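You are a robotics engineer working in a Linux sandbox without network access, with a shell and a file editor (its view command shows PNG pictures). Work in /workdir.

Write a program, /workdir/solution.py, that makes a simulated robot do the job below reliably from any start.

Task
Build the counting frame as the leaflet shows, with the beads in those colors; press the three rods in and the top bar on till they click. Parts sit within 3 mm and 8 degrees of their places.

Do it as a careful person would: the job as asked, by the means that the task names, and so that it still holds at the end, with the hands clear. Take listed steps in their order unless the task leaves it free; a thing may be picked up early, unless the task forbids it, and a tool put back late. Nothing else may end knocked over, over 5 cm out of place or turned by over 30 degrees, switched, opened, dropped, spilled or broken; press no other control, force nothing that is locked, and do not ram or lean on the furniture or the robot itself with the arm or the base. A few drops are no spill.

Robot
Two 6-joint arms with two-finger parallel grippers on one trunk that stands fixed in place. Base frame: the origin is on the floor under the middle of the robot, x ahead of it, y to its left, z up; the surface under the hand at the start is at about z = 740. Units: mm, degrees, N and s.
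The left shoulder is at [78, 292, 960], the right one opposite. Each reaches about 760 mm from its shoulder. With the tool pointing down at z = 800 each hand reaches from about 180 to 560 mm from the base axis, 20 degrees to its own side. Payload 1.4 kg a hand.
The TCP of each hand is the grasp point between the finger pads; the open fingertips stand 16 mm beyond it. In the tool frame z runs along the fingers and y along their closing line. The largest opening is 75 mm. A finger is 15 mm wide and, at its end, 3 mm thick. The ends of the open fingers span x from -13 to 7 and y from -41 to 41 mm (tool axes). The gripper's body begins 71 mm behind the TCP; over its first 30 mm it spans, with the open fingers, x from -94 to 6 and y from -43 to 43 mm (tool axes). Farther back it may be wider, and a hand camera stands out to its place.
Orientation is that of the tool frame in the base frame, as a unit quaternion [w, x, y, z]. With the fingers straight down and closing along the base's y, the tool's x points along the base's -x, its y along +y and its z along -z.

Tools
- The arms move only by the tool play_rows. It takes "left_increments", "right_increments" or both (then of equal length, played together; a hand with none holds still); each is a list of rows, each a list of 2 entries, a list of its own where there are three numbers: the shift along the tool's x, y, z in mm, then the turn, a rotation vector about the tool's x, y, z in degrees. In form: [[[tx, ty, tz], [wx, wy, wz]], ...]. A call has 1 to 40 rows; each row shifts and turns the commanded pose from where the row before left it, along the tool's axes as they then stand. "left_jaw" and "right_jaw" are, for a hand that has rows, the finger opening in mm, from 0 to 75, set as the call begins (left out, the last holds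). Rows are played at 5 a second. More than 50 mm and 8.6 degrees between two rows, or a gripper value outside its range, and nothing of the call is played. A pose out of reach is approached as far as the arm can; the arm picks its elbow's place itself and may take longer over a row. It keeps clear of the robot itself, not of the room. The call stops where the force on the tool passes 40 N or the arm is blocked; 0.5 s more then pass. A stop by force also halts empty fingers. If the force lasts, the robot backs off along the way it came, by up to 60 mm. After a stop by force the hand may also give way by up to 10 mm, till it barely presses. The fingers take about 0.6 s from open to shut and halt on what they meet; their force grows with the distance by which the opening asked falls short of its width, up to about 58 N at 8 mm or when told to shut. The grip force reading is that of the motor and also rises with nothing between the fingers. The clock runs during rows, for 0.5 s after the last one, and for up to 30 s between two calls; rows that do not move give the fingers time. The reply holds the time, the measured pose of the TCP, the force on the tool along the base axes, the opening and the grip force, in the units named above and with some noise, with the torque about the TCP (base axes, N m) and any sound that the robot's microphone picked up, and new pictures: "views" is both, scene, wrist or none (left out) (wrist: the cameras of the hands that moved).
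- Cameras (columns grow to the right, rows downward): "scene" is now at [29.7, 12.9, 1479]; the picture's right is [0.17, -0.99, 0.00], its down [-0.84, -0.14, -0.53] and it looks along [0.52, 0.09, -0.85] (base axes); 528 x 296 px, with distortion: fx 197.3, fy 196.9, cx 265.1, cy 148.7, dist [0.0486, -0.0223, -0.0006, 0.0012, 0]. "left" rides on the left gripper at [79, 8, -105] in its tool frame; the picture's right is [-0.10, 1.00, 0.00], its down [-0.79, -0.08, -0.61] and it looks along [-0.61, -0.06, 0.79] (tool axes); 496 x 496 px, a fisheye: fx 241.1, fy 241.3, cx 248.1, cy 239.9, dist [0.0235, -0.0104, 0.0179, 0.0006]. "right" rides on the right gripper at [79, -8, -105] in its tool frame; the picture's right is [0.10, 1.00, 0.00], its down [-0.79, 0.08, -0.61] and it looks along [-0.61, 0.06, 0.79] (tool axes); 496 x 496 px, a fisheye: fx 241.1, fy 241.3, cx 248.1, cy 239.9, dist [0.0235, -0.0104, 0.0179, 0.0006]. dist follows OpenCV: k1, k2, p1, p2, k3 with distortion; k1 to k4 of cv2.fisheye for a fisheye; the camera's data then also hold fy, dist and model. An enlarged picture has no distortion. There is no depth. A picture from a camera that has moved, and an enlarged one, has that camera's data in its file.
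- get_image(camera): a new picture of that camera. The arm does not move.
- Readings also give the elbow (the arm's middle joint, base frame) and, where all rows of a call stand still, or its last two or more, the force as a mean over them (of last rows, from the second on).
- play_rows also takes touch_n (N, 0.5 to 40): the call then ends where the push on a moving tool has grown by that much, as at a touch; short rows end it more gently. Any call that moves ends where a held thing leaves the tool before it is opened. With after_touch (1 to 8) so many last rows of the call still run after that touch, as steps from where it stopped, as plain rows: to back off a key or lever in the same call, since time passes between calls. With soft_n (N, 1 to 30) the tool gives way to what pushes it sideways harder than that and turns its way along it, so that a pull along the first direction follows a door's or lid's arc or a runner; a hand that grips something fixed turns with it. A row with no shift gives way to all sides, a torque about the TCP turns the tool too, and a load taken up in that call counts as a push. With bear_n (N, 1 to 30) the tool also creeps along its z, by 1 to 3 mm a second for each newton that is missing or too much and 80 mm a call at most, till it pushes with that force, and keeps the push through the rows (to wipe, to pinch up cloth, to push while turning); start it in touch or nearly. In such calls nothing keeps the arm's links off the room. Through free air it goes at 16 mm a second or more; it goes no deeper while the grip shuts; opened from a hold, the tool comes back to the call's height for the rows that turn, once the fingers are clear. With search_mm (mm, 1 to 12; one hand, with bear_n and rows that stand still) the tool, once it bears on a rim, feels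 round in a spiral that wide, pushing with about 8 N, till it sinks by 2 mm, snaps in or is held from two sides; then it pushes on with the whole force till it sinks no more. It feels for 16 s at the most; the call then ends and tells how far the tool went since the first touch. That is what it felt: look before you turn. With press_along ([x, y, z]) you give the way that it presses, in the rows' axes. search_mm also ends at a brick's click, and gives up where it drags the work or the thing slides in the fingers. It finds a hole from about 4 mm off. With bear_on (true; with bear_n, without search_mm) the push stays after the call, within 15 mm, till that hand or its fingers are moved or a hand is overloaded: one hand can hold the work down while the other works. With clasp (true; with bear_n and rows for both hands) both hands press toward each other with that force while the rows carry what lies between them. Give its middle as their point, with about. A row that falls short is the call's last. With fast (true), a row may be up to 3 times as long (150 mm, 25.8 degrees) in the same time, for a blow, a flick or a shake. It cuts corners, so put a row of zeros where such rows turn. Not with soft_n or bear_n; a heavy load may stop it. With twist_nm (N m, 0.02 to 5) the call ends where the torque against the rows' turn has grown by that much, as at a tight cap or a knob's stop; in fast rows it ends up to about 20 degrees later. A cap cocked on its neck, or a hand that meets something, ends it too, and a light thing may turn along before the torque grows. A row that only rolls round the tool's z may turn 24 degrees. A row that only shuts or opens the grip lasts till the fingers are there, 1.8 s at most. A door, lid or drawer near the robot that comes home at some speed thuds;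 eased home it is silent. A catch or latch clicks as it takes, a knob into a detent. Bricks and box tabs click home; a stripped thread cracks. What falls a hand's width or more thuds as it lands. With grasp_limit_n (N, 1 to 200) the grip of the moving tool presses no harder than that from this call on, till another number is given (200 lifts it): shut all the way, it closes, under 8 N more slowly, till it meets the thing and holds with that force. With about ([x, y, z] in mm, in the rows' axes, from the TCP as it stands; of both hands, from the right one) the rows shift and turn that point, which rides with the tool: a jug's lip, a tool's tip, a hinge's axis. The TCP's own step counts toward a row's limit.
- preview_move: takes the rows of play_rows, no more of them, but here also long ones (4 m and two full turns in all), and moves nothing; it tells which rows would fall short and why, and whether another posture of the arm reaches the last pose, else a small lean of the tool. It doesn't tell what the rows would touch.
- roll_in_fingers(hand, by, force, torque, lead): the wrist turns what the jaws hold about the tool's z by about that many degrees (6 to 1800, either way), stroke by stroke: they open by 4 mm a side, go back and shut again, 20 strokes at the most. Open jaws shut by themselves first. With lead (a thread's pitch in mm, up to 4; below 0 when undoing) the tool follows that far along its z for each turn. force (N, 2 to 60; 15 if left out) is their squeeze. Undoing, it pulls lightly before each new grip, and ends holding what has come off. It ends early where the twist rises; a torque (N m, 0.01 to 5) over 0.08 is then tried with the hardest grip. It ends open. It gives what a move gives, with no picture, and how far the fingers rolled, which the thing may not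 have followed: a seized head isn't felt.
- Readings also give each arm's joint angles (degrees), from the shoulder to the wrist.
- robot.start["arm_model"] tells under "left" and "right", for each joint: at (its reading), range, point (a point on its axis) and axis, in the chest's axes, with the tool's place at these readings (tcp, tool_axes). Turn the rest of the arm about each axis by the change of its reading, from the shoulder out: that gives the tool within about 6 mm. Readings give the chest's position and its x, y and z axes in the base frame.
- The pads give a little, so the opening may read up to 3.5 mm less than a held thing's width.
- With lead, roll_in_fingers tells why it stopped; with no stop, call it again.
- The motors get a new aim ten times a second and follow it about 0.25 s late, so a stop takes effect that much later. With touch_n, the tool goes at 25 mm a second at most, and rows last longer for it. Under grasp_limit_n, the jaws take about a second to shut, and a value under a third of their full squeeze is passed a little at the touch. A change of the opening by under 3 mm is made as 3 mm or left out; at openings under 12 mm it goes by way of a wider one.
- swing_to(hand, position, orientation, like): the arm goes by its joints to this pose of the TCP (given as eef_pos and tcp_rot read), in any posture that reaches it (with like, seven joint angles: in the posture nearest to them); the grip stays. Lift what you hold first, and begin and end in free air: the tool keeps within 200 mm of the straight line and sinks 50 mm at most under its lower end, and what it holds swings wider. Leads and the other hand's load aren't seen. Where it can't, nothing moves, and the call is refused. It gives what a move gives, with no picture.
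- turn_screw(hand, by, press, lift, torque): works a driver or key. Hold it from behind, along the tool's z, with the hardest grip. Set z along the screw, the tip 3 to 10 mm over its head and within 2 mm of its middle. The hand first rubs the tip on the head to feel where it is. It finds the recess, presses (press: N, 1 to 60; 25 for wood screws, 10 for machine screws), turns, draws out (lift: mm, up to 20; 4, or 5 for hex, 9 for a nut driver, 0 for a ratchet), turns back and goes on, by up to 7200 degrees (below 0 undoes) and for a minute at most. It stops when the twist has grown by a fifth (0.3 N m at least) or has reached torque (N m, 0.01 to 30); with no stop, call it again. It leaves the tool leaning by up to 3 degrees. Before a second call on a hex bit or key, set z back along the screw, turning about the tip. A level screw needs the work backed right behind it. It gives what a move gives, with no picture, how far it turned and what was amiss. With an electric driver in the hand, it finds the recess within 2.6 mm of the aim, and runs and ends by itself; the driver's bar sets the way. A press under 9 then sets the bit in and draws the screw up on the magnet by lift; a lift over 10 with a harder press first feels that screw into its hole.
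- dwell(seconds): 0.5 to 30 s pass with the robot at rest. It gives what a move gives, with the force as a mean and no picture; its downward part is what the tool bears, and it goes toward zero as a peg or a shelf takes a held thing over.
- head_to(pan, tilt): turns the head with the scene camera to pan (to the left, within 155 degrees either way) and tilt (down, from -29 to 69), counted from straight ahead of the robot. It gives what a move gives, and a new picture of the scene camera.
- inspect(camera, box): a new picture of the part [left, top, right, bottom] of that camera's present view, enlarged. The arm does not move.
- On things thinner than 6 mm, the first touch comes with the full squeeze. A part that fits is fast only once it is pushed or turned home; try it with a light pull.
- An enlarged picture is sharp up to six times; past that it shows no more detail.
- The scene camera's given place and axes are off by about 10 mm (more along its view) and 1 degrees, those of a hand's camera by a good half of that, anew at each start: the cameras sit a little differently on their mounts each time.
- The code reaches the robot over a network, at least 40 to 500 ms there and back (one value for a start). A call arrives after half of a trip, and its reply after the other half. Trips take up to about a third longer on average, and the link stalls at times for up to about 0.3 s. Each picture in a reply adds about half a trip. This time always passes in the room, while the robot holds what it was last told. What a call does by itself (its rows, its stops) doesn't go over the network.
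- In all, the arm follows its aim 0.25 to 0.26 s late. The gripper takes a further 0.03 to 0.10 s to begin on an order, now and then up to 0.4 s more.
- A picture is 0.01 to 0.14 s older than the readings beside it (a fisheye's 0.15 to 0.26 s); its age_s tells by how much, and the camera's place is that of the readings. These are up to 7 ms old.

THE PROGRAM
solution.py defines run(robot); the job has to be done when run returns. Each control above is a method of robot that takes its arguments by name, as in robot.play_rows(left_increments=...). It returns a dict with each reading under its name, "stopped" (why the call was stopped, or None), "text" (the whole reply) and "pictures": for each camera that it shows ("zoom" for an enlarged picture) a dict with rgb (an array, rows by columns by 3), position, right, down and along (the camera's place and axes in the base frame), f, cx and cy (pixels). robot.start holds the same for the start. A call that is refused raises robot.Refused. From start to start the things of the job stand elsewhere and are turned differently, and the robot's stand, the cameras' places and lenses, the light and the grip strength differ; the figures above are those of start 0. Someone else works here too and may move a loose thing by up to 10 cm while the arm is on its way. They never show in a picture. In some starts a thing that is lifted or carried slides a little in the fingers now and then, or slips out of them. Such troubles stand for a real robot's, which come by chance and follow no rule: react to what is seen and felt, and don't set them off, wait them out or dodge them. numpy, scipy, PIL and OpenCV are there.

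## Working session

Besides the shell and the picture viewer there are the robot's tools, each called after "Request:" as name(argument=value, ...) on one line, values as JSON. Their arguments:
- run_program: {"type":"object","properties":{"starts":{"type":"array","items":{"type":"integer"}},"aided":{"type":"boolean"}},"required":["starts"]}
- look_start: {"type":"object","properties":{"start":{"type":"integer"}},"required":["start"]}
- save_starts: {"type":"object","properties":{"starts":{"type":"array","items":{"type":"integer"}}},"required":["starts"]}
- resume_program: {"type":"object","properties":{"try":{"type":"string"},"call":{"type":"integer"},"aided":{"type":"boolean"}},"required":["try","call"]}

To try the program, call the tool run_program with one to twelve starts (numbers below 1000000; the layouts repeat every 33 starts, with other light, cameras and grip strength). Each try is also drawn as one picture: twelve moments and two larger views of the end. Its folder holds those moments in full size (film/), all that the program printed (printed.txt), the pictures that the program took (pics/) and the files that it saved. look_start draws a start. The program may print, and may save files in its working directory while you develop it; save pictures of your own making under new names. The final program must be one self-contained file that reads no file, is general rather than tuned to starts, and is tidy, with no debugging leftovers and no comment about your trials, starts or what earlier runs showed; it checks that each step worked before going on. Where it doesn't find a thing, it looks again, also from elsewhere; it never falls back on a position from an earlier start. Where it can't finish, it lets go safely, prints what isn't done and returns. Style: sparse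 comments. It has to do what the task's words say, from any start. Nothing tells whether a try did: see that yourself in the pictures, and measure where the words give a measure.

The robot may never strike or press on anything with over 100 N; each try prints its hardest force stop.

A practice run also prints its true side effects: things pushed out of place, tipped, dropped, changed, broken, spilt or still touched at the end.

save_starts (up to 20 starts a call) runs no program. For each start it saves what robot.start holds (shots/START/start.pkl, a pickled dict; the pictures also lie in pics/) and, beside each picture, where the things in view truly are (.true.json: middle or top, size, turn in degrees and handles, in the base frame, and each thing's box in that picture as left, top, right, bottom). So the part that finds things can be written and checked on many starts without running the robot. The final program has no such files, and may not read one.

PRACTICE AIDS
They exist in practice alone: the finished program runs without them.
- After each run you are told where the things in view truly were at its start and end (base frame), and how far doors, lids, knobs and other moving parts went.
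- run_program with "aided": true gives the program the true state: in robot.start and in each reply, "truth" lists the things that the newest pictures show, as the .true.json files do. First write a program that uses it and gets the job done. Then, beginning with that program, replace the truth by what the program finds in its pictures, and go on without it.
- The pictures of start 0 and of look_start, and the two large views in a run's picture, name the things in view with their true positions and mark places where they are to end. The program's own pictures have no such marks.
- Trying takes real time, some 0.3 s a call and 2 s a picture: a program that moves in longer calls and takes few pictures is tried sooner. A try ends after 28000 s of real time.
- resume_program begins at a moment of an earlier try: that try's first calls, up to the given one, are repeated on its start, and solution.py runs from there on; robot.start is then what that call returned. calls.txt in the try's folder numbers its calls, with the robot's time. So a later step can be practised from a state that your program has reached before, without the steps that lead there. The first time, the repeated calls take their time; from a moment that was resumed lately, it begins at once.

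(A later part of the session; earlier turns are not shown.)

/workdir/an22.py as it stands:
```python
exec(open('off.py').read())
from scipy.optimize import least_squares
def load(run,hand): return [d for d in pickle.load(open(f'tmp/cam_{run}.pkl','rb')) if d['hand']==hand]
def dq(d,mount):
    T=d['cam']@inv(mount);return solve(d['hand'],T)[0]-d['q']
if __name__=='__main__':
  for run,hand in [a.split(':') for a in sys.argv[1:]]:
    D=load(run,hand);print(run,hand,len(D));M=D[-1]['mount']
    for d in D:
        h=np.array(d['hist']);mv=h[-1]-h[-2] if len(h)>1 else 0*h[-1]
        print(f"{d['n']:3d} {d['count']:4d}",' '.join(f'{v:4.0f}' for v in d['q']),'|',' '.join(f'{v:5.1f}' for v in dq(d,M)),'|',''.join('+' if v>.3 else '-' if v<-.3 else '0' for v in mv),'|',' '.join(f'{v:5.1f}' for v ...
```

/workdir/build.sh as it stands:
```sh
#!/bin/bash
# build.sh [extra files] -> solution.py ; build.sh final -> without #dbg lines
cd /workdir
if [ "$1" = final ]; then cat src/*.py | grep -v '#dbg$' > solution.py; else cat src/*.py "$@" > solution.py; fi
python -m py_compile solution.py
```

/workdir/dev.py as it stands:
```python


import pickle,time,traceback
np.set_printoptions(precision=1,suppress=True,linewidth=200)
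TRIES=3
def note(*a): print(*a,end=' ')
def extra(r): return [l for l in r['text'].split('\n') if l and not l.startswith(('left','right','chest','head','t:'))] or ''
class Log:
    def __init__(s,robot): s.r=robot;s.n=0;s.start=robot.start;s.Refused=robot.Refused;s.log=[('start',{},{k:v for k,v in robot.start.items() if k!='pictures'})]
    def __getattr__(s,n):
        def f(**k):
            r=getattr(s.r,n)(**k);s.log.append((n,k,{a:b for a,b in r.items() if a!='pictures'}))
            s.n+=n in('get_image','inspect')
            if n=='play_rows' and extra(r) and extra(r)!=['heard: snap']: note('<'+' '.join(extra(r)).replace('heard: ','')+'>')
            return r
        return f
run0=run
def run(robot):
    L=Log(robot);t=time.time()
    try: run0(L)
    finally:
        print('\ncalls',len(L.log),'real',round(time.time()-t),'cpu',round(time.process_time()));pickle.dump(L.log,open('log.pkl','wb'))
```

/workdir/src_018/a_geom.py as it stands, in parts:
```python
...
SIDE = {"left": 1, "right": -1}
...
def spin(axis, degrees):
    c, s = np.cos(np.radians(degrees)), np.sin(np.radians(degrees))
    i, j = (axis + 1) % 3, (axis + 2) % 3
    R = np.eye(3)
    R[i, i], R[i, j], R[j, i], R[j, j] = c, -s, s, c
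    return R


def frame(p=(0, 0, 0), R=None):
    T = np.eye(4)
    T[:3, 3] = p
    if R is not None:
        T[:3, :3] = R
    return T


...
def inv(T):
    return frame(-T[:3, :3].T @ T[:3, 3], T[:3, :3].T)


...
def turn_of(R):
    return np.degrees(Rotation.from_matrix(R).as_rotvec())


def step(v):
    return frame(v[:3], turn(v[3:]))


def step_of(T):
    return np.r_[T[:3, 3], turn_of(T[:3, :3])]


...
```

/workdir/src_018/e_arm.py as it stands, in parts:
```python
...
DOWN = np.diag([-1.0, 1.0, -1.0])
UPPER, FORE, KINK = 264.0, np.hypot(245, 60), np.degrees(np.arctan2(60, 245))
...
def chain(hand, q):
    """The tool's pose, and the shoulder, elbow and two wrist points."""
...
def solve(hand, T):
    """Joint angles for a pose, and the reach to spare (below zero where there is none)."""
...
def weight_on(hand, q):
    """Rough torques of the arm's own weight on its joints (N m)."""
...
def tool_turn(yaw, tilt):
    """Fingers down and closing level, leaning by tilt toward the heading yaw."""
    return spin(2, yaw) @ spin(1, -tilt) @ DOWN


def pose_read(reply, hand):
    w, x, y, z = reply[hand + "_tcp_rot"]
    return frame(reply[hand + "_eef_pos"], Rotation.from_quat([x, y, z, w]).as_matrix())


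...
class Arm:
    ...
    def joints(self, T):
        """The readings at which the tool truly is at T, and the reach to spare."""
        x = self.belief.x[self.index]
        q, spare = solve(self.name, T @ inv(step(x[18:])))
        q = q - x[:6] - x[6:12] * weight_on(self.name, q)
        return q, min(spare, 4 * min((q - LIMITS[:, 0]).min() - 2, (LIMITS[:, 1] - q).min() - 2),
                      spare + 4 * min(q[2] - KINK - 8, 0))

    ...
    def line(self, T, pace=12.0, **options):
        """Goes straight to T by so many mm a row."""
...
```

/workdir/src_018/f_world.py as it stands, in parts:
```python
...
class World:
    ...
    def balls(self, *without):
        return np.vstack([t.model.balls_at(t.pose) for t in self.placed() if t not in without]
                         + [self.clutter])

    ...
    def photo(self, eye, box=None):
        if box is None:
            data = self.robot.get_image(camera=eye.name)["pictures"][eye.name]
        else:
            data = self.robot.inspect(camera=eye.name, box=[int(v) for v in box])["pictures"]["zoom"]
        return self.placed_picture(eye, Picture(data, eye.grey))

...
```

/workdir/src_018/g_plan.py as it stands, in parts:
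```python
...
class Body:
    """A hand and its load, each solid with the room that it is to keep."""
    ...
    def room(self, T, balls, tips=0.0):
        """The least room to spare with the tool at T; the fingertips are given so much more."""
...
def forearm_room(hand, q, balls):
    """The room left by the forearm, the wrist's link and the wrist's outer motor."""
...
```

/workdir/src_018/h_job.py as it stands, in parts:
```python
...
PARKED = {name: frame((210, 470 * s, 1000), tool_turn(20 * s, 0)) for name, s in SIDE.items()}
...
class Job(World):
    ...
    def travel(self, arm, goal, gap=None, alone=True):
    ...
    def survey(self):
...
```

```bash
cd /workdir && cat > an23.py <<'EOF'
exec(open('an22.py').read().split("if __name__")[0])
for run,hand in [a.split(':') for a in sys.argv[1:]]:
    D=[d for d in load(run,hand) if d['count']>130];print(run,hand,len(D));M=D[-1]['mount'];last=None
    for d in D:
        if last is not None and abs(d['q']-last).max()<8: continue
        last=d['q'];R=chain(hand,d['q'])[0];T=d['cam']@inv(M);e=step_of(inv(R)@T)
        P=spin(2,-SIDE[hand]*d['q'][0]).T@R[:3,:3]
        f=lambda v:' '.join(f'{x:5.1f}' for x in v)
        print(f"{d['n']:3d}",' '.join(f'{v:4.0f}' for v in d['q']),'|',f(e),'|',f(P@e[:3]),f(P@e[3:]))
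EOF
python an23.py 019_start3:left 019_start3:right 019_start1:right 019_start5:left
```

```text
019_start3 left 33
  7   24   15   91   73   89    9 |  -1.3  12.0  -3.5  -0.2   6.7  -2.3 |  -0.7  12.1   3.4  -0.9   6.6   2.2
  8   43   26   79   56   84  -27 |  18.6  11.5   2.1   3.2   6.0  -2.7 |  -9.6  18.4  -7.4  -0.7   7.1   1.8
  9    4   22  104   60   90    2 |  -3.0  -1.5  -5.2   0.7   6.1  -1.2 |   3.5  -1.4   4.9  -0.8   6.0   1.3
 10    7    6  120   13   83  -12 |  10.7   3.5   9.4   1.4   6.7  -2.6 |  -0.9   4.5 -13.9  -1.1   7.1   1.3
 17   25   24  118  -14  112   -1 |  14.5   6.5  16.4   1.0   6.7   0.9 |   0.7  12.4 -19.2  -1.9   6.6   0.4
 21   18    3  125    1   97    5 |  13.9   8.4  15.2   0.2   6.8  -0.6 |   2.2   9.0 -20.2  -1.6   6.6   0.3
 23   28   24  127  -33  106   -8 |  19.9   6.3  17.0   1.6   6.5   0.6 |   3.2  13.5 -23.1  -1.5   6.5   0.1
 25   25    4  122    2  102   10 |  13.5  11.1  14.7  -0.4   6.8   0.2 |   0.2  11.4 -19.8  -1.5   6.7   0.1
 33   22   26  114   24   92    2 |   2.5  11.8   2.2   0.3   6.6  -1.8 |  -2.3  11.8  -2.6  -1.1   6.5   1.7
 34   17   47   50   74   81  -73 |  -1.2 -14.7   2.9   6.0   1.4  -1.9 | -13.3  -5.7  -4.1  -0.5   6.4   0.9
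 58   18   19  136  -27   97    5 |  11.5  10.1  14.3  -0.2   6.4  -0.7 |   2.9  10.8 -17.7  -1.4   6.3   0.6
 60    3   30  108   26   93   13 |   1.4   0.4   2.3  -0.5   6.3  -1.3 |  -0.8   0.2  -2.6  -1.3   6.2   1.4
 61   17   46   50   74   82  -73 |   2.3 -13.0   3.0   6.2   1.5  -1.9 | -12.4  -2.0  -4.9  -0.5   6.6   0.9
 76   18   15  135  -22   97    5 |  12.2   9.9  14.4   0.1   6.7  -0.5 |   2.5  10.5 -18.4  -1.4   6.5   0.3
 78   33   10  138    9   80  -35 |  15.3   8.3   3.3   3.5   5.2  -3.1 |  -4.8  14.7  -8.6  -0.7   6.7   1.9
 80   13   42   58   68   71  -77 |  -0.2 -11.5   3.1   5.9   1.2  -2.9 | -10.5  -3.7  -4.2  -0.3   6.6   0.7
 84   17   14  133  -19   97    4 |  11.7   8.4  14.3   0.2   6.8  -0.5 |   3.2   9.0 -17.9  -1.5   6.6   0.2
 87   17   46   51   72   82  -64 |   0.9 -13.9   2.0   5.9   2.5  -1.5 | -12.4  -5.6  -3.7  -0.5   6.5   0.4
111   18   10  132  -15   97    5 |  12.5  10.2  14.2  -0.0   7.0  -0.4 |   2.4  10.8 -18.4  -1.4   6.9   0.3
113   67   40   90   33   91   -3 |  22.2  25.4   1.3   0.7   7.6  -1.9 | -19.5  26.7  -6.8  -0.8   7.6   1.8
114   22   49   46   75   81  -69 |   2.2 -15.4   4.0   6.3   1.7  -1.4 | -14.2  -4.1  -6.2  -0.7   6.6   0.2
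019_start3 right 6
 11   24   15   91   73   90   10 |  -1.2   2.5  -0.3   0.4  -2.4   3.4 |   1.6   2.2   0.4  -0.7  -2.3  -3.4
 12   42   30   77   61   84  -29 |  -4.0   4.8  -1.6   2.2  -1.0   3.1 |   0.7   5.9   2.4  -0.6  -1.6  -3.5
 13    1   24  102   65   88   -1 |  -3.0   1.5   0.2   0.9  -2.6   3.0 |   2.9   1.5  -0.8  -1.5  -2.6  -2.8
 28   52   56   71    2  131   10 |  -2.4   1.8  -6.4   0.9  -1.0   4.0 |  -1.3   5.2   4.6   1.3  -3.3  -2.4
 32   50   44   64   36  119   31 |  -1.5   4.8  -4.2   0.4  -1.6   3.8 |   1.8   5.0   3.8   0.7  -2.8  -2.9
019_start1 right 24
 11   24   15   91   73   89   10 |  -2.3   3.0  -2.0  -1.7  -0.8  -0.0 |   2.8   2.5   2.0   1.6  -1.0   0.0
 12   44   29   78   61   85  -25 |  -1.5   2.1   0.1  -0.8  -1.3   0.0 |   0.4   2.5   0.2   1.3  -0.8   0.2
 13    4   24  103   65   91    3 |  -4.3   2.7  -1.4  -2.1  -1.5  -0.2 |   4.6   2.5   0.4   2.1  -1.6  -0.1
 14    8    7  121   19   85  -10 |  -3.7  -1.3  -5.1  -1.6  -0.8  -0.3 |   0.5  -1.1   6.3   1.3  -0.5   1.1
 18   26   73   36   32   86   -6 |   1.4  -3.7  -3.7  -1.4  -0.8  -0.5 |  -3.0  -4.0   2.0   0.8  -0.7   1.3
 22   24   43   87    5   78    8 |  -1.4   1.5  -5.0  -1.4  -0.7  -1.1 |  -2.4   0.2   4.8   0.3  -1.1   1.5
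 24   40   31   87   25  120   31 |   0.3  -0.6  -1.3  -1.4   0.4  -0.3 |  -1.3   0.4   0.7   0.8  -0.2   1.2
 25    3   22  121   -8   93    2 |  -4.2   0.4  -4.2  -1.9  -1.0  -0.6 |   0.0   0.5   5.9   0.9  -1.0   1.8
 27   26   41   84   19  105   38 |  -0.0  -0.7  -2.9  -1.7   0.4  -0.5 |  -2.1   0.2   2.1   0.9  -0.5   1.5
 29   36   25   95   20  117   28 |   0.9   2.2  -2.5  -1.7   0.1  -0.4 |  -0.5   3.2   1.0   0.8  -0.4   1.5
 30    8   24  118   -6   83   -8 |  -4.1  -1.4  -6.5  -1.2  -1.2  -0.4 |  -1.3  -1.6   7.6   0.8  -1.1   1.1
 32   33   36  106  -11  125   15 |  -2.0  -1.7  -1.1  -1.6  -0.2  -0.3 |  -0.6  -1.1   2.5   0.6  -0.3   1.5
 34   31   20  103   16  114   23 |  -1.4  -0.1  -2.5  -1.5   0.0  -0.3 |  -0.8   0.4   2.7   0.8  -0.5   1.3
 37   27   51   48   52   74  -27 |  -0.6  -0.1  -4.2  -0.8  -1.2  -0.5 |  -1.5  -1.0   3.8   1.0  -0.8   0.8
 41   40   40   97    4  120   32 |  -0.6  -0.7  -0.8  -1.3   0.5  -0.2 |  -0.6  -0.4   1.0   0.9  -0.1   1.1
 43   59   33  110    3   94    4 |   0.8  -0.2  -0.5  -0.9  -0.2  -0.6 |  -1.0  -0.1  -0.1   0.3  -0.2   1.0
 44   27   50   49   51   74  -27 |  -1.7   2.1  -3.6  -1.0  -1.2  -0.7 |  -1.6   1.6   3.9   1.0  -0.8   1.1
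 48   40   38   97    7  120   32 |  -0.3  -1.2  -0.8  -1.5   0.4  -0.3 |  -1.1  -0.6   0.8   0.9  -0.2   1.2
 60   34   36   80   20  110   18 |  -0.2   1.1  -3.8  -1.6   0.1  -0.6 |  -1.9   2.3   2.7   0.6  -0.2   1.6
 64   40   37   95   10  120   32 |   0.3   1.1  -2.4  -1.6   0.2  -0.3 |  -0.7   2.1   1.4   0.8  -0.4   1.3
019_start5 left 7
  7   24   15   91   73   89    9 |  -1.2   3.0  -0.1  -0.3  -0.7   2.0 |   0.7   3.1   0.0   0.4  -0.6  -2.0
  8   43   27   79   61   82  -25 |   0.2   3.2   1.0  -0.8   0.8   1.9 |   1.4   2.8  -1.1   1.4   0.1  -1.7
  9    4   22  104   64   88    5 |  -3.5  -0.0  -0.9   0.2  -0.9   2.3 |   3.6   0.3   0.3  -0.5  -0.9  -2.3
 10    8    6  122   18   82   -9 |   0.2   1.8  -2.4  -0.5   0.1   1.9 |  -1.1   2.1   1.8   1.4  -0.2  -1.3
 32   17   38  100    6   86   -4 |  -0.3   2.3  -1.2  -0.8   0.6   2.2 |  -0.2   2.3   1.1   2.0   0.4  -1.4
 42   47   24  126   -5   91    5 |   1.5   6.5  -0.4  -0.9   0.4   2.2 |  -2.0   6.3  -0.7   2.0   0.5  -1.3
```

```bash
cd /workdir && cat > an24.py <<'EOF'
exec(open('an22.py').read().split("if __name__")[0])
def gchain(hand,q,E):
    """chain with an error transform before each joint and at the end"""
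    s=SIDE[hand];q=q
    T=frame((60,300*s,960))@step(E[0])@frame(R=spin(2,-s*q[0]))@frame((20,0,0))
    for i,(angle,link) in enumerate(((q[1],(0,0,UPPER)),(q[2]-90,(245,0,60)),(q[3]-90,(0,0,-74)))):
        T=T@step(E[i+1])@frame(R=spin(1,angle))@frame(link)
    T=T@step(E[4])@frame(R=spin(0,s*(q[4]-90)))@step(E[5])@frame(R=spin(2,s*q[5]))
    return T@frame((-44,0,-166.3),DOWN)
G={'off':(6,6.),'mount':(6,np.array([4,4,8,.6,.6,.6])),'sag':(6,np.array([.01,.3,.3,1,1,.01])),'baseT':(3,20.),'baseR':(3,3.),'gain':(6,.05),'len':(3,20.),'toolT':(3,20.),'toolR':(3,4.),'mis':(8,2.),'lat':(1,20.)}
def model(d,p):
    hand=d['hand'];q=d['q'];E=np.zeros((6,6));g=lambda k:p.get(k,np.zeros(G[k][0]))
    E[0]=np.r_[g('baseT'),g('baseR')];E[2][2]=g('len')[0];E[3][0]=g('len')[1];E[4][2]=g('len')[2];E[1][1]=g('lat')[0]
    m=g('mis');E[1][3]=m[0];E[2][[3,5]]=m[1:3];E[3][[3,5]]=m[3:5];E[4][5]=m[5];E[5][4]=m[6];E[1][5]=m[7]
    qq=q+g('off')+g('sag')*weight_on(hand,q)+g('gain')*(q-np.array([24,15,91,73,90,0]))
    return gchain(hand,qq,E)@step(np.r_[g('toolT'),g('toolR')])@d['nominal']@step(g('mount'))
def fit(D,keys,show=True):
    sp=np.cumsum([G[k][0] for k in keys])[:-1];sd=np.concatenate([np.ones(G[k][0])*G[k][1] for k in keys])
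    Ws=[]
    for d in D:
        C=np.linalg.inv(d['info']+1e-3*np.eye(6))*max(1,d['count']/60)+np.diag([.7,.7,.7,.15,.15,.25])**2
        Ws.append(np.linalg.inv(np.linalg.cholesky(C)))
    def res(x,raw=False):
        p=dict(zip(keys,np.split(x*sd,sp)));r=[step_of(inv(d['pose'])@inv(model(d,p))@d['O']) for d in D]
        return np.array(r) if raw else np.r_[np.concatenate([W@v for W,v in zip(Ws,r)]),x]
    o=least_squares(res,np.zeros(len(sd)),loss='soft_l1');r=res(o.x,True)
    print(f"{'+'.join(keys):45s} cost {o.cost:6.0f} rms",np.sqrt((r**2).mean(0)).round(2).tolist())
    if show: print('    ',{k:v.round(3 if k=='gain' else 1).tolist() for k,v in zip(keys,np.split(o.x*sd,sp))})
    return o,r
def thin(D):
    out=[]
    for d in D:
        if d['count']>130 and all(abs(d['q']-e['q']).max()>4 for e in out): out.append(d)
    return out
if __name__=='__main__':
  for run,hand in [a.split(':') for a in sys.argv[1:]]:
    D=thin(load(run,hand));print(run,hand,len(D))
    for keys in (['off','mount','sag'],['off','mount','baseT'],['off','mount','baseT','baseR'],['off','mount','gain'],['off','mount','toolT'],['off','mount','baseT','toolT'],['off','mount','baseT','baseR','toolT','sag'],['off','mount','mis'],['off','mount','len','lat']): fit(D,keys)
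EOF
python an24.py 019_start3:left
```

```text
019_start3 left 20
off+mount+sag                                 cost    257 rms [3.71, 8.34, 2.11, 0.61, 0.46, 0.68]
     {'off': [-0.8, 4.9, -6.3, 7.5, -0.2, 0.3], 'mount': [5.2, 0.2, 16.4, -1.2, -0.5, -0.8], 'sag': [-0.0, -0.2, 0.4, 1.2, 3.1, 0.0]}
off+mount+baseT                               cost    199 rms [4.21, 3.36, 2.69, 0.44, 0.35, 0.65]
     {'off': [-0.4, -1.6, 1.4, 7.1, -1.0, 0.9], 'mount': [-1.7, 7.8, 12.4, -0.5, -0.1, 0.0], 'baseT': [26.3, 3.2, -12.4]}
off+mount+baseT+baseR                         cost    177 rms [3.93, 2.79, 2.35, 0.45, 0.45, 0.71]
     {'off': [-0.4, 0.1, 0.9, 7.5, -1.3, 1.0], 'mount': [-1.7, 7.1, 11.0, -0.6, -0.1, 0.0], 'baseT': [25.7, 3.1, -15.1], 'baseR': [-0.2, -1.7, 0.1]}
off+mount+gain                                cost    179 rms [2.83, 4.7, 2.1, 0.73, 0.38, 0.65]
     {'off': [-1.3, 4.3, -4.4, 7.8, -0.7, 0.4], 'mount': [4.8, 2.1, 15.3, -1.8, -0.2, -0.3], 'gain': [-0.048, -0.055, -0.022, -0.019, -0.053, 0.02]}
off+mount+toolT                               cost    313 rms [5.39, 7.15, 3.98, 0.57, 0.42, 0.7]
     {'off': [-0.6, 3.5, -5.0, 8.6, -1.1, 0.7], 'mount': [0.3, -0.0, 1.6, -0.8, -0.0, -0.0], 'toolT': [-6.2, 6.5, 9.5]}
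off+mount+baseT+toolT                         cost    197 rms [4.23, 3.35, 2.74, 0.43, 0.34, 0.65]
     {'off': [-0.5, -1.7, 1.4, 7.1, -1.0, 0.8], 'mount': [-0.1, 0.3, 1.6, -0.5, -0.0, -0.0], 'baseT': [26.4, 3.4, -12.6], 'toolT': [-12.7, -3.3, 3.8]}
off+mount+baseT+baseR+toolT+sag               cost    150 rms [3.59, 2.61, 1.75, 0.3, 0.45, 0.73]
     {'off': [-0.4, -5.1, 2.4, 7.7, -1.5, 0.9], 'mount': [-0.0, 0.1, 2.2, -0.5, 0.2, 0.1], 'baseT': [29.8, 0.2, -15.2], 'baseR': [0.0, -1.0, 0.1], 'toolT': [-10.9, -2.0, 9.9], 'sag': [-0.0, 0.2, -0.0, 1.4, 5.3, 0.0]}
off+mount+mis                                 cost    264 rms [5.64, 6.64, 4.18, 0.38, 0.25, 0.46]
     {'off': [0.4, 3.9, -5.7, 7.7, -2.4, -0.1], 'mount': [3.0, -3.1, 8.3, -0.4, -0.1, -0.2], 'mis': [-0.1, 1.7, 1.7, -0.4, -0.4, 1.6, 0.7, 0.1]}
off+mount+len+lat                             cost    268 rms [3.63, 8.0, 3.43, 0.32, 0.28, 0.62]
     {'off': [-0.1, 3.7, -5.9, 8.7, -1.0, 0.9], 'mount': [5.8, 0.9, 16.6, -0.1, 0.1, -0.1], 'len': [-11.2, 4.7, 12.1], 'lat': [6.2]}
```

```bash
cd /workdir && cat > an25.py <<'EOF'
exec(open('an24.py').read().split("if __name__")[0])
log=pickle.load(open('runs/019_start3/log.pkl','rb'))
for k,a,r in log[:140:25]:
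    if 'left_tcp_rot' in r: print(solve('left',pose_read(r,'left'))[0],r['left_joint angles'])
D=thin(load('019_start3','left'))
o,r=fit(D,['off','mount','baseT','toolT'])
for d,v in zip(D,r): print(d['n'],d['count'],round(d['share'],2),d['q'].round(),v, d['O'][:3,3])
EOF
python an25.py
```

```text
Traceback (most recent call last):
  File "/workdir/an25.py", line 1, in <module>
    exec(open('an24.py').read().split("if __name__")[0])
    ~~~~^^^^^^^^^^^^^^^^^^^^^^^^^^^^^^^^^^^^^^^^^^^^^^^^
  File "<string>", line 1
    exec(open('an22.py').read().split("
                                      ^
SyntaxError: unterminated string literal (detected at line 1)
```

```bash
cd /workdir && sed -i '1s/.*/exec(open("an24.py").read().rsplit("if __name__",1)[0])/' an25.py && python an25.py
```

```text
[16.  12.8 91.8 74.8 90.3 15.9] [16.0, 12.8, 0.0, 91.8, 74.8, 90.3, 15.9]
[ 25.4  27.  116.9 -12.4 113.    0.7] [25.3, 26.9, 0.0, 117.0, -12.5, 113.0, 0.7]
[ 28.4  25.5 127.  -32.5 107.   -7.9] [28.4, 25.6, 0.0, 127.0, -32.6, 107.0, -7.9]
[-40.3  -1.9 101.5  74.4  90.8 -25.2] [-40.3, -2.0, 0.0, 101.6, 74.3, 90.8, -25.1]
[ 22.2  27.6 115.3  20.8  91.3   1.9] [22.2, 27.6, 0.0, 115.2, 20.9, 91.3, 1.9]
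off+mount+baseT+toolT                         cost    197 rms [4.23, 3.35, 2.74, 0.43, 0.34, 0.65]
     {'off': [-0.5, -1.7, 1.4, 7.1, -1.0, 0.8], 'mount': [-0.1, 0.3, 1.6, -0.5, -0.0, -0.0], 'baseT': [26.4, 3.4, -12.6], 'toolT': [-12.7, -3.3, 3.8]}
7 370 0.93 [24. 15. 91. 73. 89.  9.] [ 0.2 -0.7  5.6 -0.2 -0.   0.6] [358.1 185.3 746.9]
8 367 0.96 [ 43.  26.  79.  56.  84. -27.] [ 5.1  5.2 -2.2  0.6 -0.   0.4] [409.9 -59.  746.9]
9 324 0.96 [  4.  22. 104.  60.  90.   2.] [ 0.6 -4.2  5.3 -0.2 -0.7 -0.3] [384.1 198.9 747. ]
10 457 0.92 [  7.   6. 120.  13.  83. -12.] [-0.5  3.6  0.9  0.3  0.3  0.5] [490.7 142.  746.7]
17 432 0.94 [ 25.  24. 118. -14. 112.  -1.] [-1.7  0.6 -2.  -0.4  0.5 -0.1] [541.3 142.  745.3]
21 475 0.94 [ 18.   3. 125.   1.  97.   5.] [ 0.2 -1.9 -0.2 -0.2  0.1 -0.3] [525.9 114.7 760.6]
23 466 0.89 [ 28.  24. 127. -33. 106.  -8.] [ 1.   1.3 -2.5 -0.1  0.2 -0.2] [540.6  47.1 763.8]
25 520 0.92 [ 25.   4. 122.   2. 102.  10.] [-1.2 -3.  -0.8 -0.1  0.2 -0.5] [526.1 119.1 770.3]
33 327 0.83 [ 22.  26. 114.  24.  92.   2.] [-0.3  2.4  3.2 -0.1 -0.1  0.4] [482.  118.8 766.6]
34 380 0.84 [ 17.  47.  50.  74.  81. -73.] [-3.8 -2.1 -2.   0.6 -0.5 -0.6] [443.9 140.  768.5]
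58 471 0.77 [ 18.  19. 136. -27.  97.   5.] [ 1.5  1.   0.6 -0.1 -0.3  0. ] [527.8 126.  773.6]
60 393 0.84 [  3.  30. 108.  26.  93.  13.] [-3.3 -3.9  3.6 -0.3 -0.5  0.1] [520.  190.5 782.2]
76 480 0.83 [ 18.  15. 135. -22.  97.   5.] [ 0.6  0.3  0.1 -0.1 -0.  -0.3] [539.4 103.3 777.3]
78 409 0.79 [ 33.  10. 138.   9.  80. -35.] [ 7.8  4.9  1.4  0.5 -0.4  0.6] [415.   53.2 765.1]
80 325 0.84 [ 13.  42.  58.  68.  71. -77.] [-0.3 -0.3 -2.6  0.8 -0.5 -0.7] [488.7 105.1 777.3]
87 285 0.78 [ 17.  46.  51.  72.  82. -64.] [-6.1 -2.1 -1.1  0.6 -0.4 -1. ] [488.7 105.1 777.3]
111 477 0.8 [ 18.  10. 132. -15.  97.   5.] [ 0.3  0.9  0.2  0.1  0.3 -0.2] [518.5  86.7 782.2]
113 147 0.85 [67. 40. 90. 33. 91. -3.] [ 3.   6.4 -4.1  0.9  0.1  0.4] [ 367.  -147.7  748. ]
114 288 0.73 [ 22.  49.  46.  75.  81. -69.] [-6.2 -2.7 -2.8  0.4 -0.2 -1.2] [488.7 105.1 777.3]
125 274 0.75 [ 21.  53.  39.  78.  82. -69.] [-12.3  -6.9  -3.3   0.4  -0.2  -1.7] [488.7 105.1 777.3]
```

```bash
cd /workdir && cat > an25.py <<'EOF'
exec(open("an24.py").read().rsplit("if __name__",1)[0])
run,hand=sys.argv[1].split(':')
D=thin(load(run,hand));M=D[0]['nominal']@step(np.array(eval(sys.argv[2]),float))
def res(x): return np.concatenate([turn_of((chain(hand,d['q']+np.r_[x[0],0,0,x[1:4]])[0]@step(np.r_[0,0,0,x[4:7]]))[:3,:3].T@(d['cam']@inv(M))[:3,:3]) for d in D]+[x[4:]*.1])
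o=least_squares(res,np.zeros(7));print(o.x,o.fun.std());x=o.x
for d,e in zip(D,o.fun[:-3].reshape(-1,3)):
    T=chain(hand,d['q']+np.r_[x[0],0,0,x[1:4]])[0]
    print(d['n'],d['q'].round(),T[:3,3].round(),(d['cam']@inv(M)-T)[:3,3],e)
EOF
python an25.py 019_start3:left "[-.5,-.8,5.6,0,0,0]"
```

```text
[-0.3  6.2 -0.8  0.7  0.4  0.2 -0. ] 0.39821817178772123
7 [24. 15. 91. 73. 89.  9.] [309. 177. 970.] [28.3  1.6 -3.7] [ 0.1 -0.1 -0.8]
8 [ 43.  26.  79.  56.  84. -27.] [351.  27. 944.] [25.3  1.5 -6.2] [-0.2  0.3 -0.6]
9 [  4.  22. 104.  60.  90.   2.] [321. 279. 886.] [28.5 -2.4 -5.1] [ 0.1 -0.7  0.2]
10 [  7.   6. 120.  13.  83. -12.] [437. 239. 903.] [24.1  1.6 -3.1] [-0.4  0.2 -0.6]
17 [ 25.  24. 118. -14. 112.  -1.] [500. 168. 848.] [25.1  2.6 -4.3] [ 0.4  0.3 -0.1]
21 [ 18.   3. 125.   1.  97.   5.] [450. 189. 926.] [25.7  1.6 -4.4] [ 0.2  0.  -0.1]
23 [ 28.  24. 127. -33. 106.  -8.] [495. 126. 849.] [25.3  2.1 -4.2] [0.1 0.1 0. ]
25 [ 25.   4. 122.   2. 102.  10.] [442. 149. 926.] [25.1  1.5 -4.4] [0.2 0.2 0.2]
33 [ 22.  26. 114.  24.  92.   2.] [374. 176. 803.] [27.5  2.5 -2.8] [-0.1 -0.2 -0.6]
34 [ 17.  47.  50.  74.  81. -73.] [506. 182. 925.] [11.2 -9.9 -4.1] [-0.1 -0.1  0.4]
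58 [ 18.  19. 136. -27.  97.   5.] [451. 192. 816.] [26.9  3.4 -1.9] [-0.2 -0.3 -0.2]
60 [  3.  30. 108.  26.  93.  13.] [418. 282. 802.] [26.2 -0.3 -2.9] [ 0.2 -0.4 -0.3]
76 [ 18.  15. 135. -22.  97.   5.] [451. 191. 833.] [26.5  3.1 -2.6] [ 0.1 -0.1  0. ]
78 [ 33.  10. 138.   9.  80. -35.] [295. 141. 802.] [26.7  0.9 -4.8] [-0.5 -0.  -0.7]
80 [ 13.  42.  58.  68.  71. -77.] [507. 181. 926.] [14.8 -8.  -2.9] [-0.   0.1  0.5]
87 [ 17.  46.  51.  72.  82. -64.] [506. 181. 926.] [12.2 -9.9 -3.4] [ 0.  -0.1  0.8]
111 [ 18.  10. 132. -15.  97.   5.] [453. 190. 866.] [26.2  3.4 -2.4] [-0.1  0.3  0.1]
113 [67. 40. 90. 33. 91. -3.] [229. -80. 805.] [27.7  3.9 -6.8] [-0.3  0.9 -0.6]
114 [ 22.  49.  46.  75.  81. -69.] [502. 139. 931.] [10.1 -9.  -5.6] [ 0.3 -0.3  0.9]
125 [ 21.  53.  39.  78.  82. -69.] [514. 147. 922.] [  5.2 -14.2  -5.7] [ 0.5 -0.2  1.4]
```

```bash
cd /workdir && cat > exp_cal.py <<'EOF'

def build(self):
    self.fitted={}
    for arm in self.arms:
        arm.line(PARKED[arm.name], 30)
    self.robot.head_to(pan=-6, tilt=60)
    self.survey()
    rng=np.random.default_rng(1)
    for arm in self.arms:
        s=SIDE[arm.name];poses=[];body=Body(arm,60)
        while len(poses)<44:
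            p=rng.uniform((250,-150,900),(600,330,990))*(1,s,1)
            if len(poses)%4==3: p[2]=rng.uniform(830,900)
            head=np.degrees(np.arctan2(p[1]-300*s,p[0]-60))
            T=frame(p,tool_turn(head+rng.choice([0,0,-70,70,-35,35]),rng.choice([0,10,25,45])))
            q,spare=arm.joints(T)
            if spare>3 and q[2]<145 and (len(poses)%3 or spare<25) and body.room(T,self.balls())>35 and forearm_room(arm.name,q,self.balls())>30: poses.append(T)
        for T in poses:
            try: self.travel(arm,T,40)
            except Trouble as e: print(e);continue
            self.photo(arm)
Job.build=build
EOF
./build.sh dev.py exp_cal.py
```

```text
(no output)
```

Request:
run_program(starts=[1,3,5,6])

```text
start 1: the program ran to its end; ended at 291 s after 187 calls; force stops 0; side effects: none; picture: runs/020_start1/film.png
truly, at the start (base frame, mm): counting frame foot middle [549.0, -64.0, 816.0], turned -91.0 degrees; red bead middle [313.0, 295.0, 748.0], turned -95.0 degrees; red bead middle [272.0, 139.0, 748.0], turned -107.0 degrees; red bead middle [642.0, -130.0, 748.0], turned 20.0 degrees; red bead middle [616.0, 120.0, 748.0], turned 151.0 degrees; blue bead middle [322.0, 201.0, 748.0], turned -139.0 degrees; blue bead middle [534.0, -345.0, 748.0], turned 87.0 degrees; blue bead middle [474.0, 87.0, 748.0], turned -59.0 degrees; blue bead middle [288.0, 37.0, 748.0], turned 82.0 degrees; green bead middle [454.0, -245.0, 748.0], turned -11.0 degrees; green bead middle [287.0, -279.0, 748.0], turned 75.0 degrees; green bead middle [282.0, -47.0, 748.0], turned -147.0 degrees; yellow bead middle [636.0, -10.0, 748.0], turned 38.0 degrees; yellow bead middle [546.0, 129.0, 748.0], turned -54.0 degrees; yellow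 bead middle [391.0, 101.0, 748.0], turned 129.0 degrees; middle beam middle [448.0, -87.0, 746.0], turned -87.0 degrees
truly, at the end (base frame, mm): counting frame foot middle [549.0, -64.0, 816.0], turned -91.0 degrees; red bead middle [313.0, 295.0, 748.0], turned -95.0 degrees; red bead middle [272.0, 139.0, 748.0], turned -107.0 degrees; red bead middle [642.0, -130.0, 748.0], turned 20.0 degrees; red bead middle [616.0, 120.0, 748.0], turned 151.0 degrees; blue bead middle [322.0, 201.0, 748.0], turned -139.0 degrees; blue bead middle [534.0, -345.0, 748.0], turned 87.0 degrees; blue bead middle [474.0, 87.0, 748.0], turned -59.0 degrees; blue bead middle [288.0, 37.0, 748.0], turned 82.0 degrees; green bead middle [454.0, -245.0, 748.0], turned -11.0 degrees; green bead middle [287.0, -279.0, 748.0], turned 75.0 degrees; green bead middle [692.0, -344.0, 748.0], turned 81.0 degrees; green bead middle [282.0, -47.0, 748.0], turned -147.0 degrees; yellow bead middle [636.0, -10.0, 748.0], turned 38.0 degrees; yellow bead middle [546.0, 129.0, 748.0], turned -54.0 degrees; yellow bead middle [391.0, 101.0, 748.0], turned 129.0 degrees

calls 188 real 195 cpu 7

start 3: the program ran to its end; ended at 306 s after 187 calls; force stops 0; side effects: none; picture: runs/020_start3/film.png
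truly, at the start (base frame, mm): counting frame foot middle [527.0, 141.0, 816.0], turned -99.0 degrees; red bead middle [446.0, 285.0, 748.0], turned -19.0 degrees; red bead middle [402.0, 176.0, 748.0], turned -55.0 degrees; red bead middle [250.0, 100.0, 748.0], turned -85.0 degrees; red bead middle [323.0, 137.0, 748.0], turned -80.0 degrees; blue bead middle [566.0, 294.0, 748.0], turned 162.0 degrees; blue bead middle [353.0, -176.0, 748.0], turned 115.0 degrees; blue bead middle [249.0, 242.0, 748.0], turned -30.0 degrees; blue bead middle [255.0, -79.0, 748.0], turned -55.0 degrees; green bead middle [571.0, -126.0, 748.0], turned 30.0 degrees; green bead middle [454.0, -105.0, 748.0], turned 11.0 degrees; green bead middle [277.0, -150.0, 748.0], turned 150.0 degrees; green bead middle [531.0, -9.0, 748.0], turned 86.0 degrees; yellow bead middle [292.0, -250.0, 748.0], turned 107.0 degrees; yellow bead middle [472.0, -35.0, 748.0], turned -178.0 degrees; yellow bead middle [310.0, 216.0, 748.0], turned -168.0 degrees
truly, at the end (base frame, mm): counting frame foot middle [527.0, 141.0, 816.0], turned -99.0 degrees; red bead middle [446.0, 285.0, 748.0], turned -19.0 degrees; red bead middle [402.0, 176.0, 748.0], turned -55.0 degrees; red bead middle [250.0, 100.0, 748.0], turned -85.0 degrees; red bead middle [323.0, 137.0, 748.0], turned -80.0 degrees; blue bead middle [566.0, 294.0, 748.0], turned 162.0 degrees; blue bead middle [353.0, -176.0, 748.0], turned 115.0 degrees; blue bead middle [249.0, 242.0, 748.0], turned -30.0 degrees; blue bead middle [255.0, -79.0, 748.0], turned -55.0 degrees; green bead middle [571.0, -126.0, 748.0], turned 30.0 degrees; green bead middle [454.0, -105.0, 748.0], turned 11.0 degrees; green bead middle [277.0,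 -150.0, 748.0], turned 150.0 degrees; green bead middle [531.0, -9.0, 748.0], turned 86.0 degrees; yellow bead middle [292.0, -250.0, 748.0], turned 107.0 degrees; yellow bead middle [472.0, -35.0, 748.0], turned -178.0 degrees; yellow bead middle [310.0, 216.0, 748.0], turned -168.0 degrees

calls 188 real 206 cpu 8

start 5: the program ran to its end; ended at 321 s after 187 calls; force stops 0; side effects: none; picture: runs/020_start5/film.png
truly, at the start (base frame, mm): counting frame foot middle [545.0, -24.0, 816.0], turned -84.0 degrees; red bead middle [537.0, 150.0, 748.0], turned 151.0 degrees; red bead middle [548.0, -181.0, 748.0], turned 65.0 degrees; red bead middle [347.0, -95.0, 748.0], turned 97.0 degrees; red bead middle [344.0, 7.0, 748.0], turned 91.0 degrees; blue bead middle [507.0, 216.0, 748.0], turned -81.0 degrees; blue bead middle [450.0, -15.0, 748.0], turned 153.0 degrees; blue bead middle [424.0, 217.0, 748.0], turned -170.0 degrees; blue bead middle [624.0, 245.0, 748.0], turned 89.0 degrees; green bead middle [359.0, -230.0, 748.0], turned -111.0 degrees; green bead middle [468.0, -184.0, 748.0], turned -106.0 degrees; green bead middle [455.0, -116.0, 748.0], turned -8.0 degrees; green bead middle [407.0, 278.0, 748.0], turned -22.0 degrees; yellow bead middle [352.0, -147.0, 748.0], turned 95.0 degrees; yellow bead middle [335.0, 104.0, 748.0], turned 5.0 degrees; yellow bead middle [453.0, 132.0, 748.0], turned 147.0 degrees
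truly, at the end (base frame, mm): counting frame foot middle [545.0, -24.0, 816.0], turned -84.0 degrees; red bead middle [537.0, 150.0, 748.0], turned 151.0 degrees; red bead middle [548.0, -181.0, 748.0], turned 65.0 degrees; red bead middle [347.0, -95.0, 748.0], turned 97.0 degrees; red bead middle [344.0, 7.0, 748.0], turned 91.0 degrees; blue bead middle [507.0, 216.0, 748.0], turned -81.0 degrees; blue bead middle [450.0, -15.0, 748.0], turned 153.0 degrees; blue bead middle [424.0, 217.0, 748.0], turned -170.0 degrees; blue bead middle [624.0, 245.0, 748.0], turned 89.0 degrees; green bead middle [359.0, -230.0, 748.0], turned -111.0 degrees; green bead middle [468.0, -184.0, 748.0], turned -106.0 degrees; green bead middle [455.0, -116.0, 748.0], turned -8.0 degrees; green bead middle [407.0, 278.0, 748.0], turned -22.0 degrees; yellow bead middle [352.0, -147.0, 748.0], turned 95.0 degrees; yellow bead middle [335.0, 104.0, 748.0], turned 5.0 degrees; yellow bead middle [453.0, 132.0, 748.0], turned 147.0 degrees

calls 188 real 212 cpu 8

start 6: the program ran to its end; ended at 295 s after 187 calls; force stops 0; side effects: none; picture: runs/020_start6/film.png
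truly, at the start (base frame, mm): counting frame foot middle [520.0, -100.0, 816.0], turned -90.0 degrees; red bead middle [612.0, 62.0, 748.0], turned -104.0 degrees; red bead middle [374.0, 89.0, 748.0], turned -169.0 degrees; red bead middle [377.0, -303.0, 748.0], turned -164.0 degrees; red bead middle [471.0, -243.0, 748.0], turned 169.0 degrees; blue bead middle [519.0, 164.0, 748.0], turned 70.0 degrees; blue bead middle [441.0, 55.0, 748.0], turned 127.0 degrees; blue bead middle [608.0, -87.0, 748.0], turned 124.0 degrees; blue bead middle [620.0, -207.0, 748.0], turned 38.0 degrees; green bead middle [412.0, -390.0, 748.0], turned -46.0 degrees; green bead middle [654.0, -366.0, 748.0], turned 58.0 degrees; green bead middle [479.0, -365.0, 748.0], turned 28.0 degrees; green bead middle [313.0, 120.0, 748.0], turned 148.0 degrees; yellow bead middle [414.0, -112.0, 748.0], turned -64.0 degrees; yellow bead middle [435.0, -174.0, 748.0], turned 48.0 degrees; yellow bead middle [297.0, 21.0, 748.0], turned -179.0 degrees
truly, at the end (base frame, mm): counting frame foot middle [520.0, -100.0, 816.0], turned -90.0 degrees; red bead middle [612.0, 62.0, 748.0], turned -104.0 degrees; red bead middle [374.0, 89.0, 748.0], turned -169.0 degrees; red bead middle [377.0, -303.0, 748.0], turned -164.0 degrees; red bead middle [471.0, -243.0, 748.0], turned 169.0 degrees; blue bead middle [519.0, 164.0, 748.0], turned 70.0 degrees; blue bead middle [441.0, 55.0, 748.0], turned 127.0 degrees; blue bead middle [608.0, -87.0, 748.0], turned 124.0 degrees; blue bead middle [620.0, -207.0, 748.0], turned 38.0 degrees; green bead middle [412.0, -390.0, 748.0], turned -46.0 degrees; green bead middle [654.0, -366.0, 748.0], turned 58.0 degrees; green bead middle [479.0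, -365.0, 748.0], turned 28.0 degrees; green bead middle [313.0, 120.0, 748.0], turned 148.0 degrees; yellow bead middle [414.0, -112.0, 748.0], turned -64.0 degrees; yellow bead middle [435.0, -174.0, 748.0], turned 48.0 degrees; yellow bead middle [297.0, 21.0, 748.0], turned -179.0 degrees
missing ['blue'] 
calls 188 real 199 cpu 7
```

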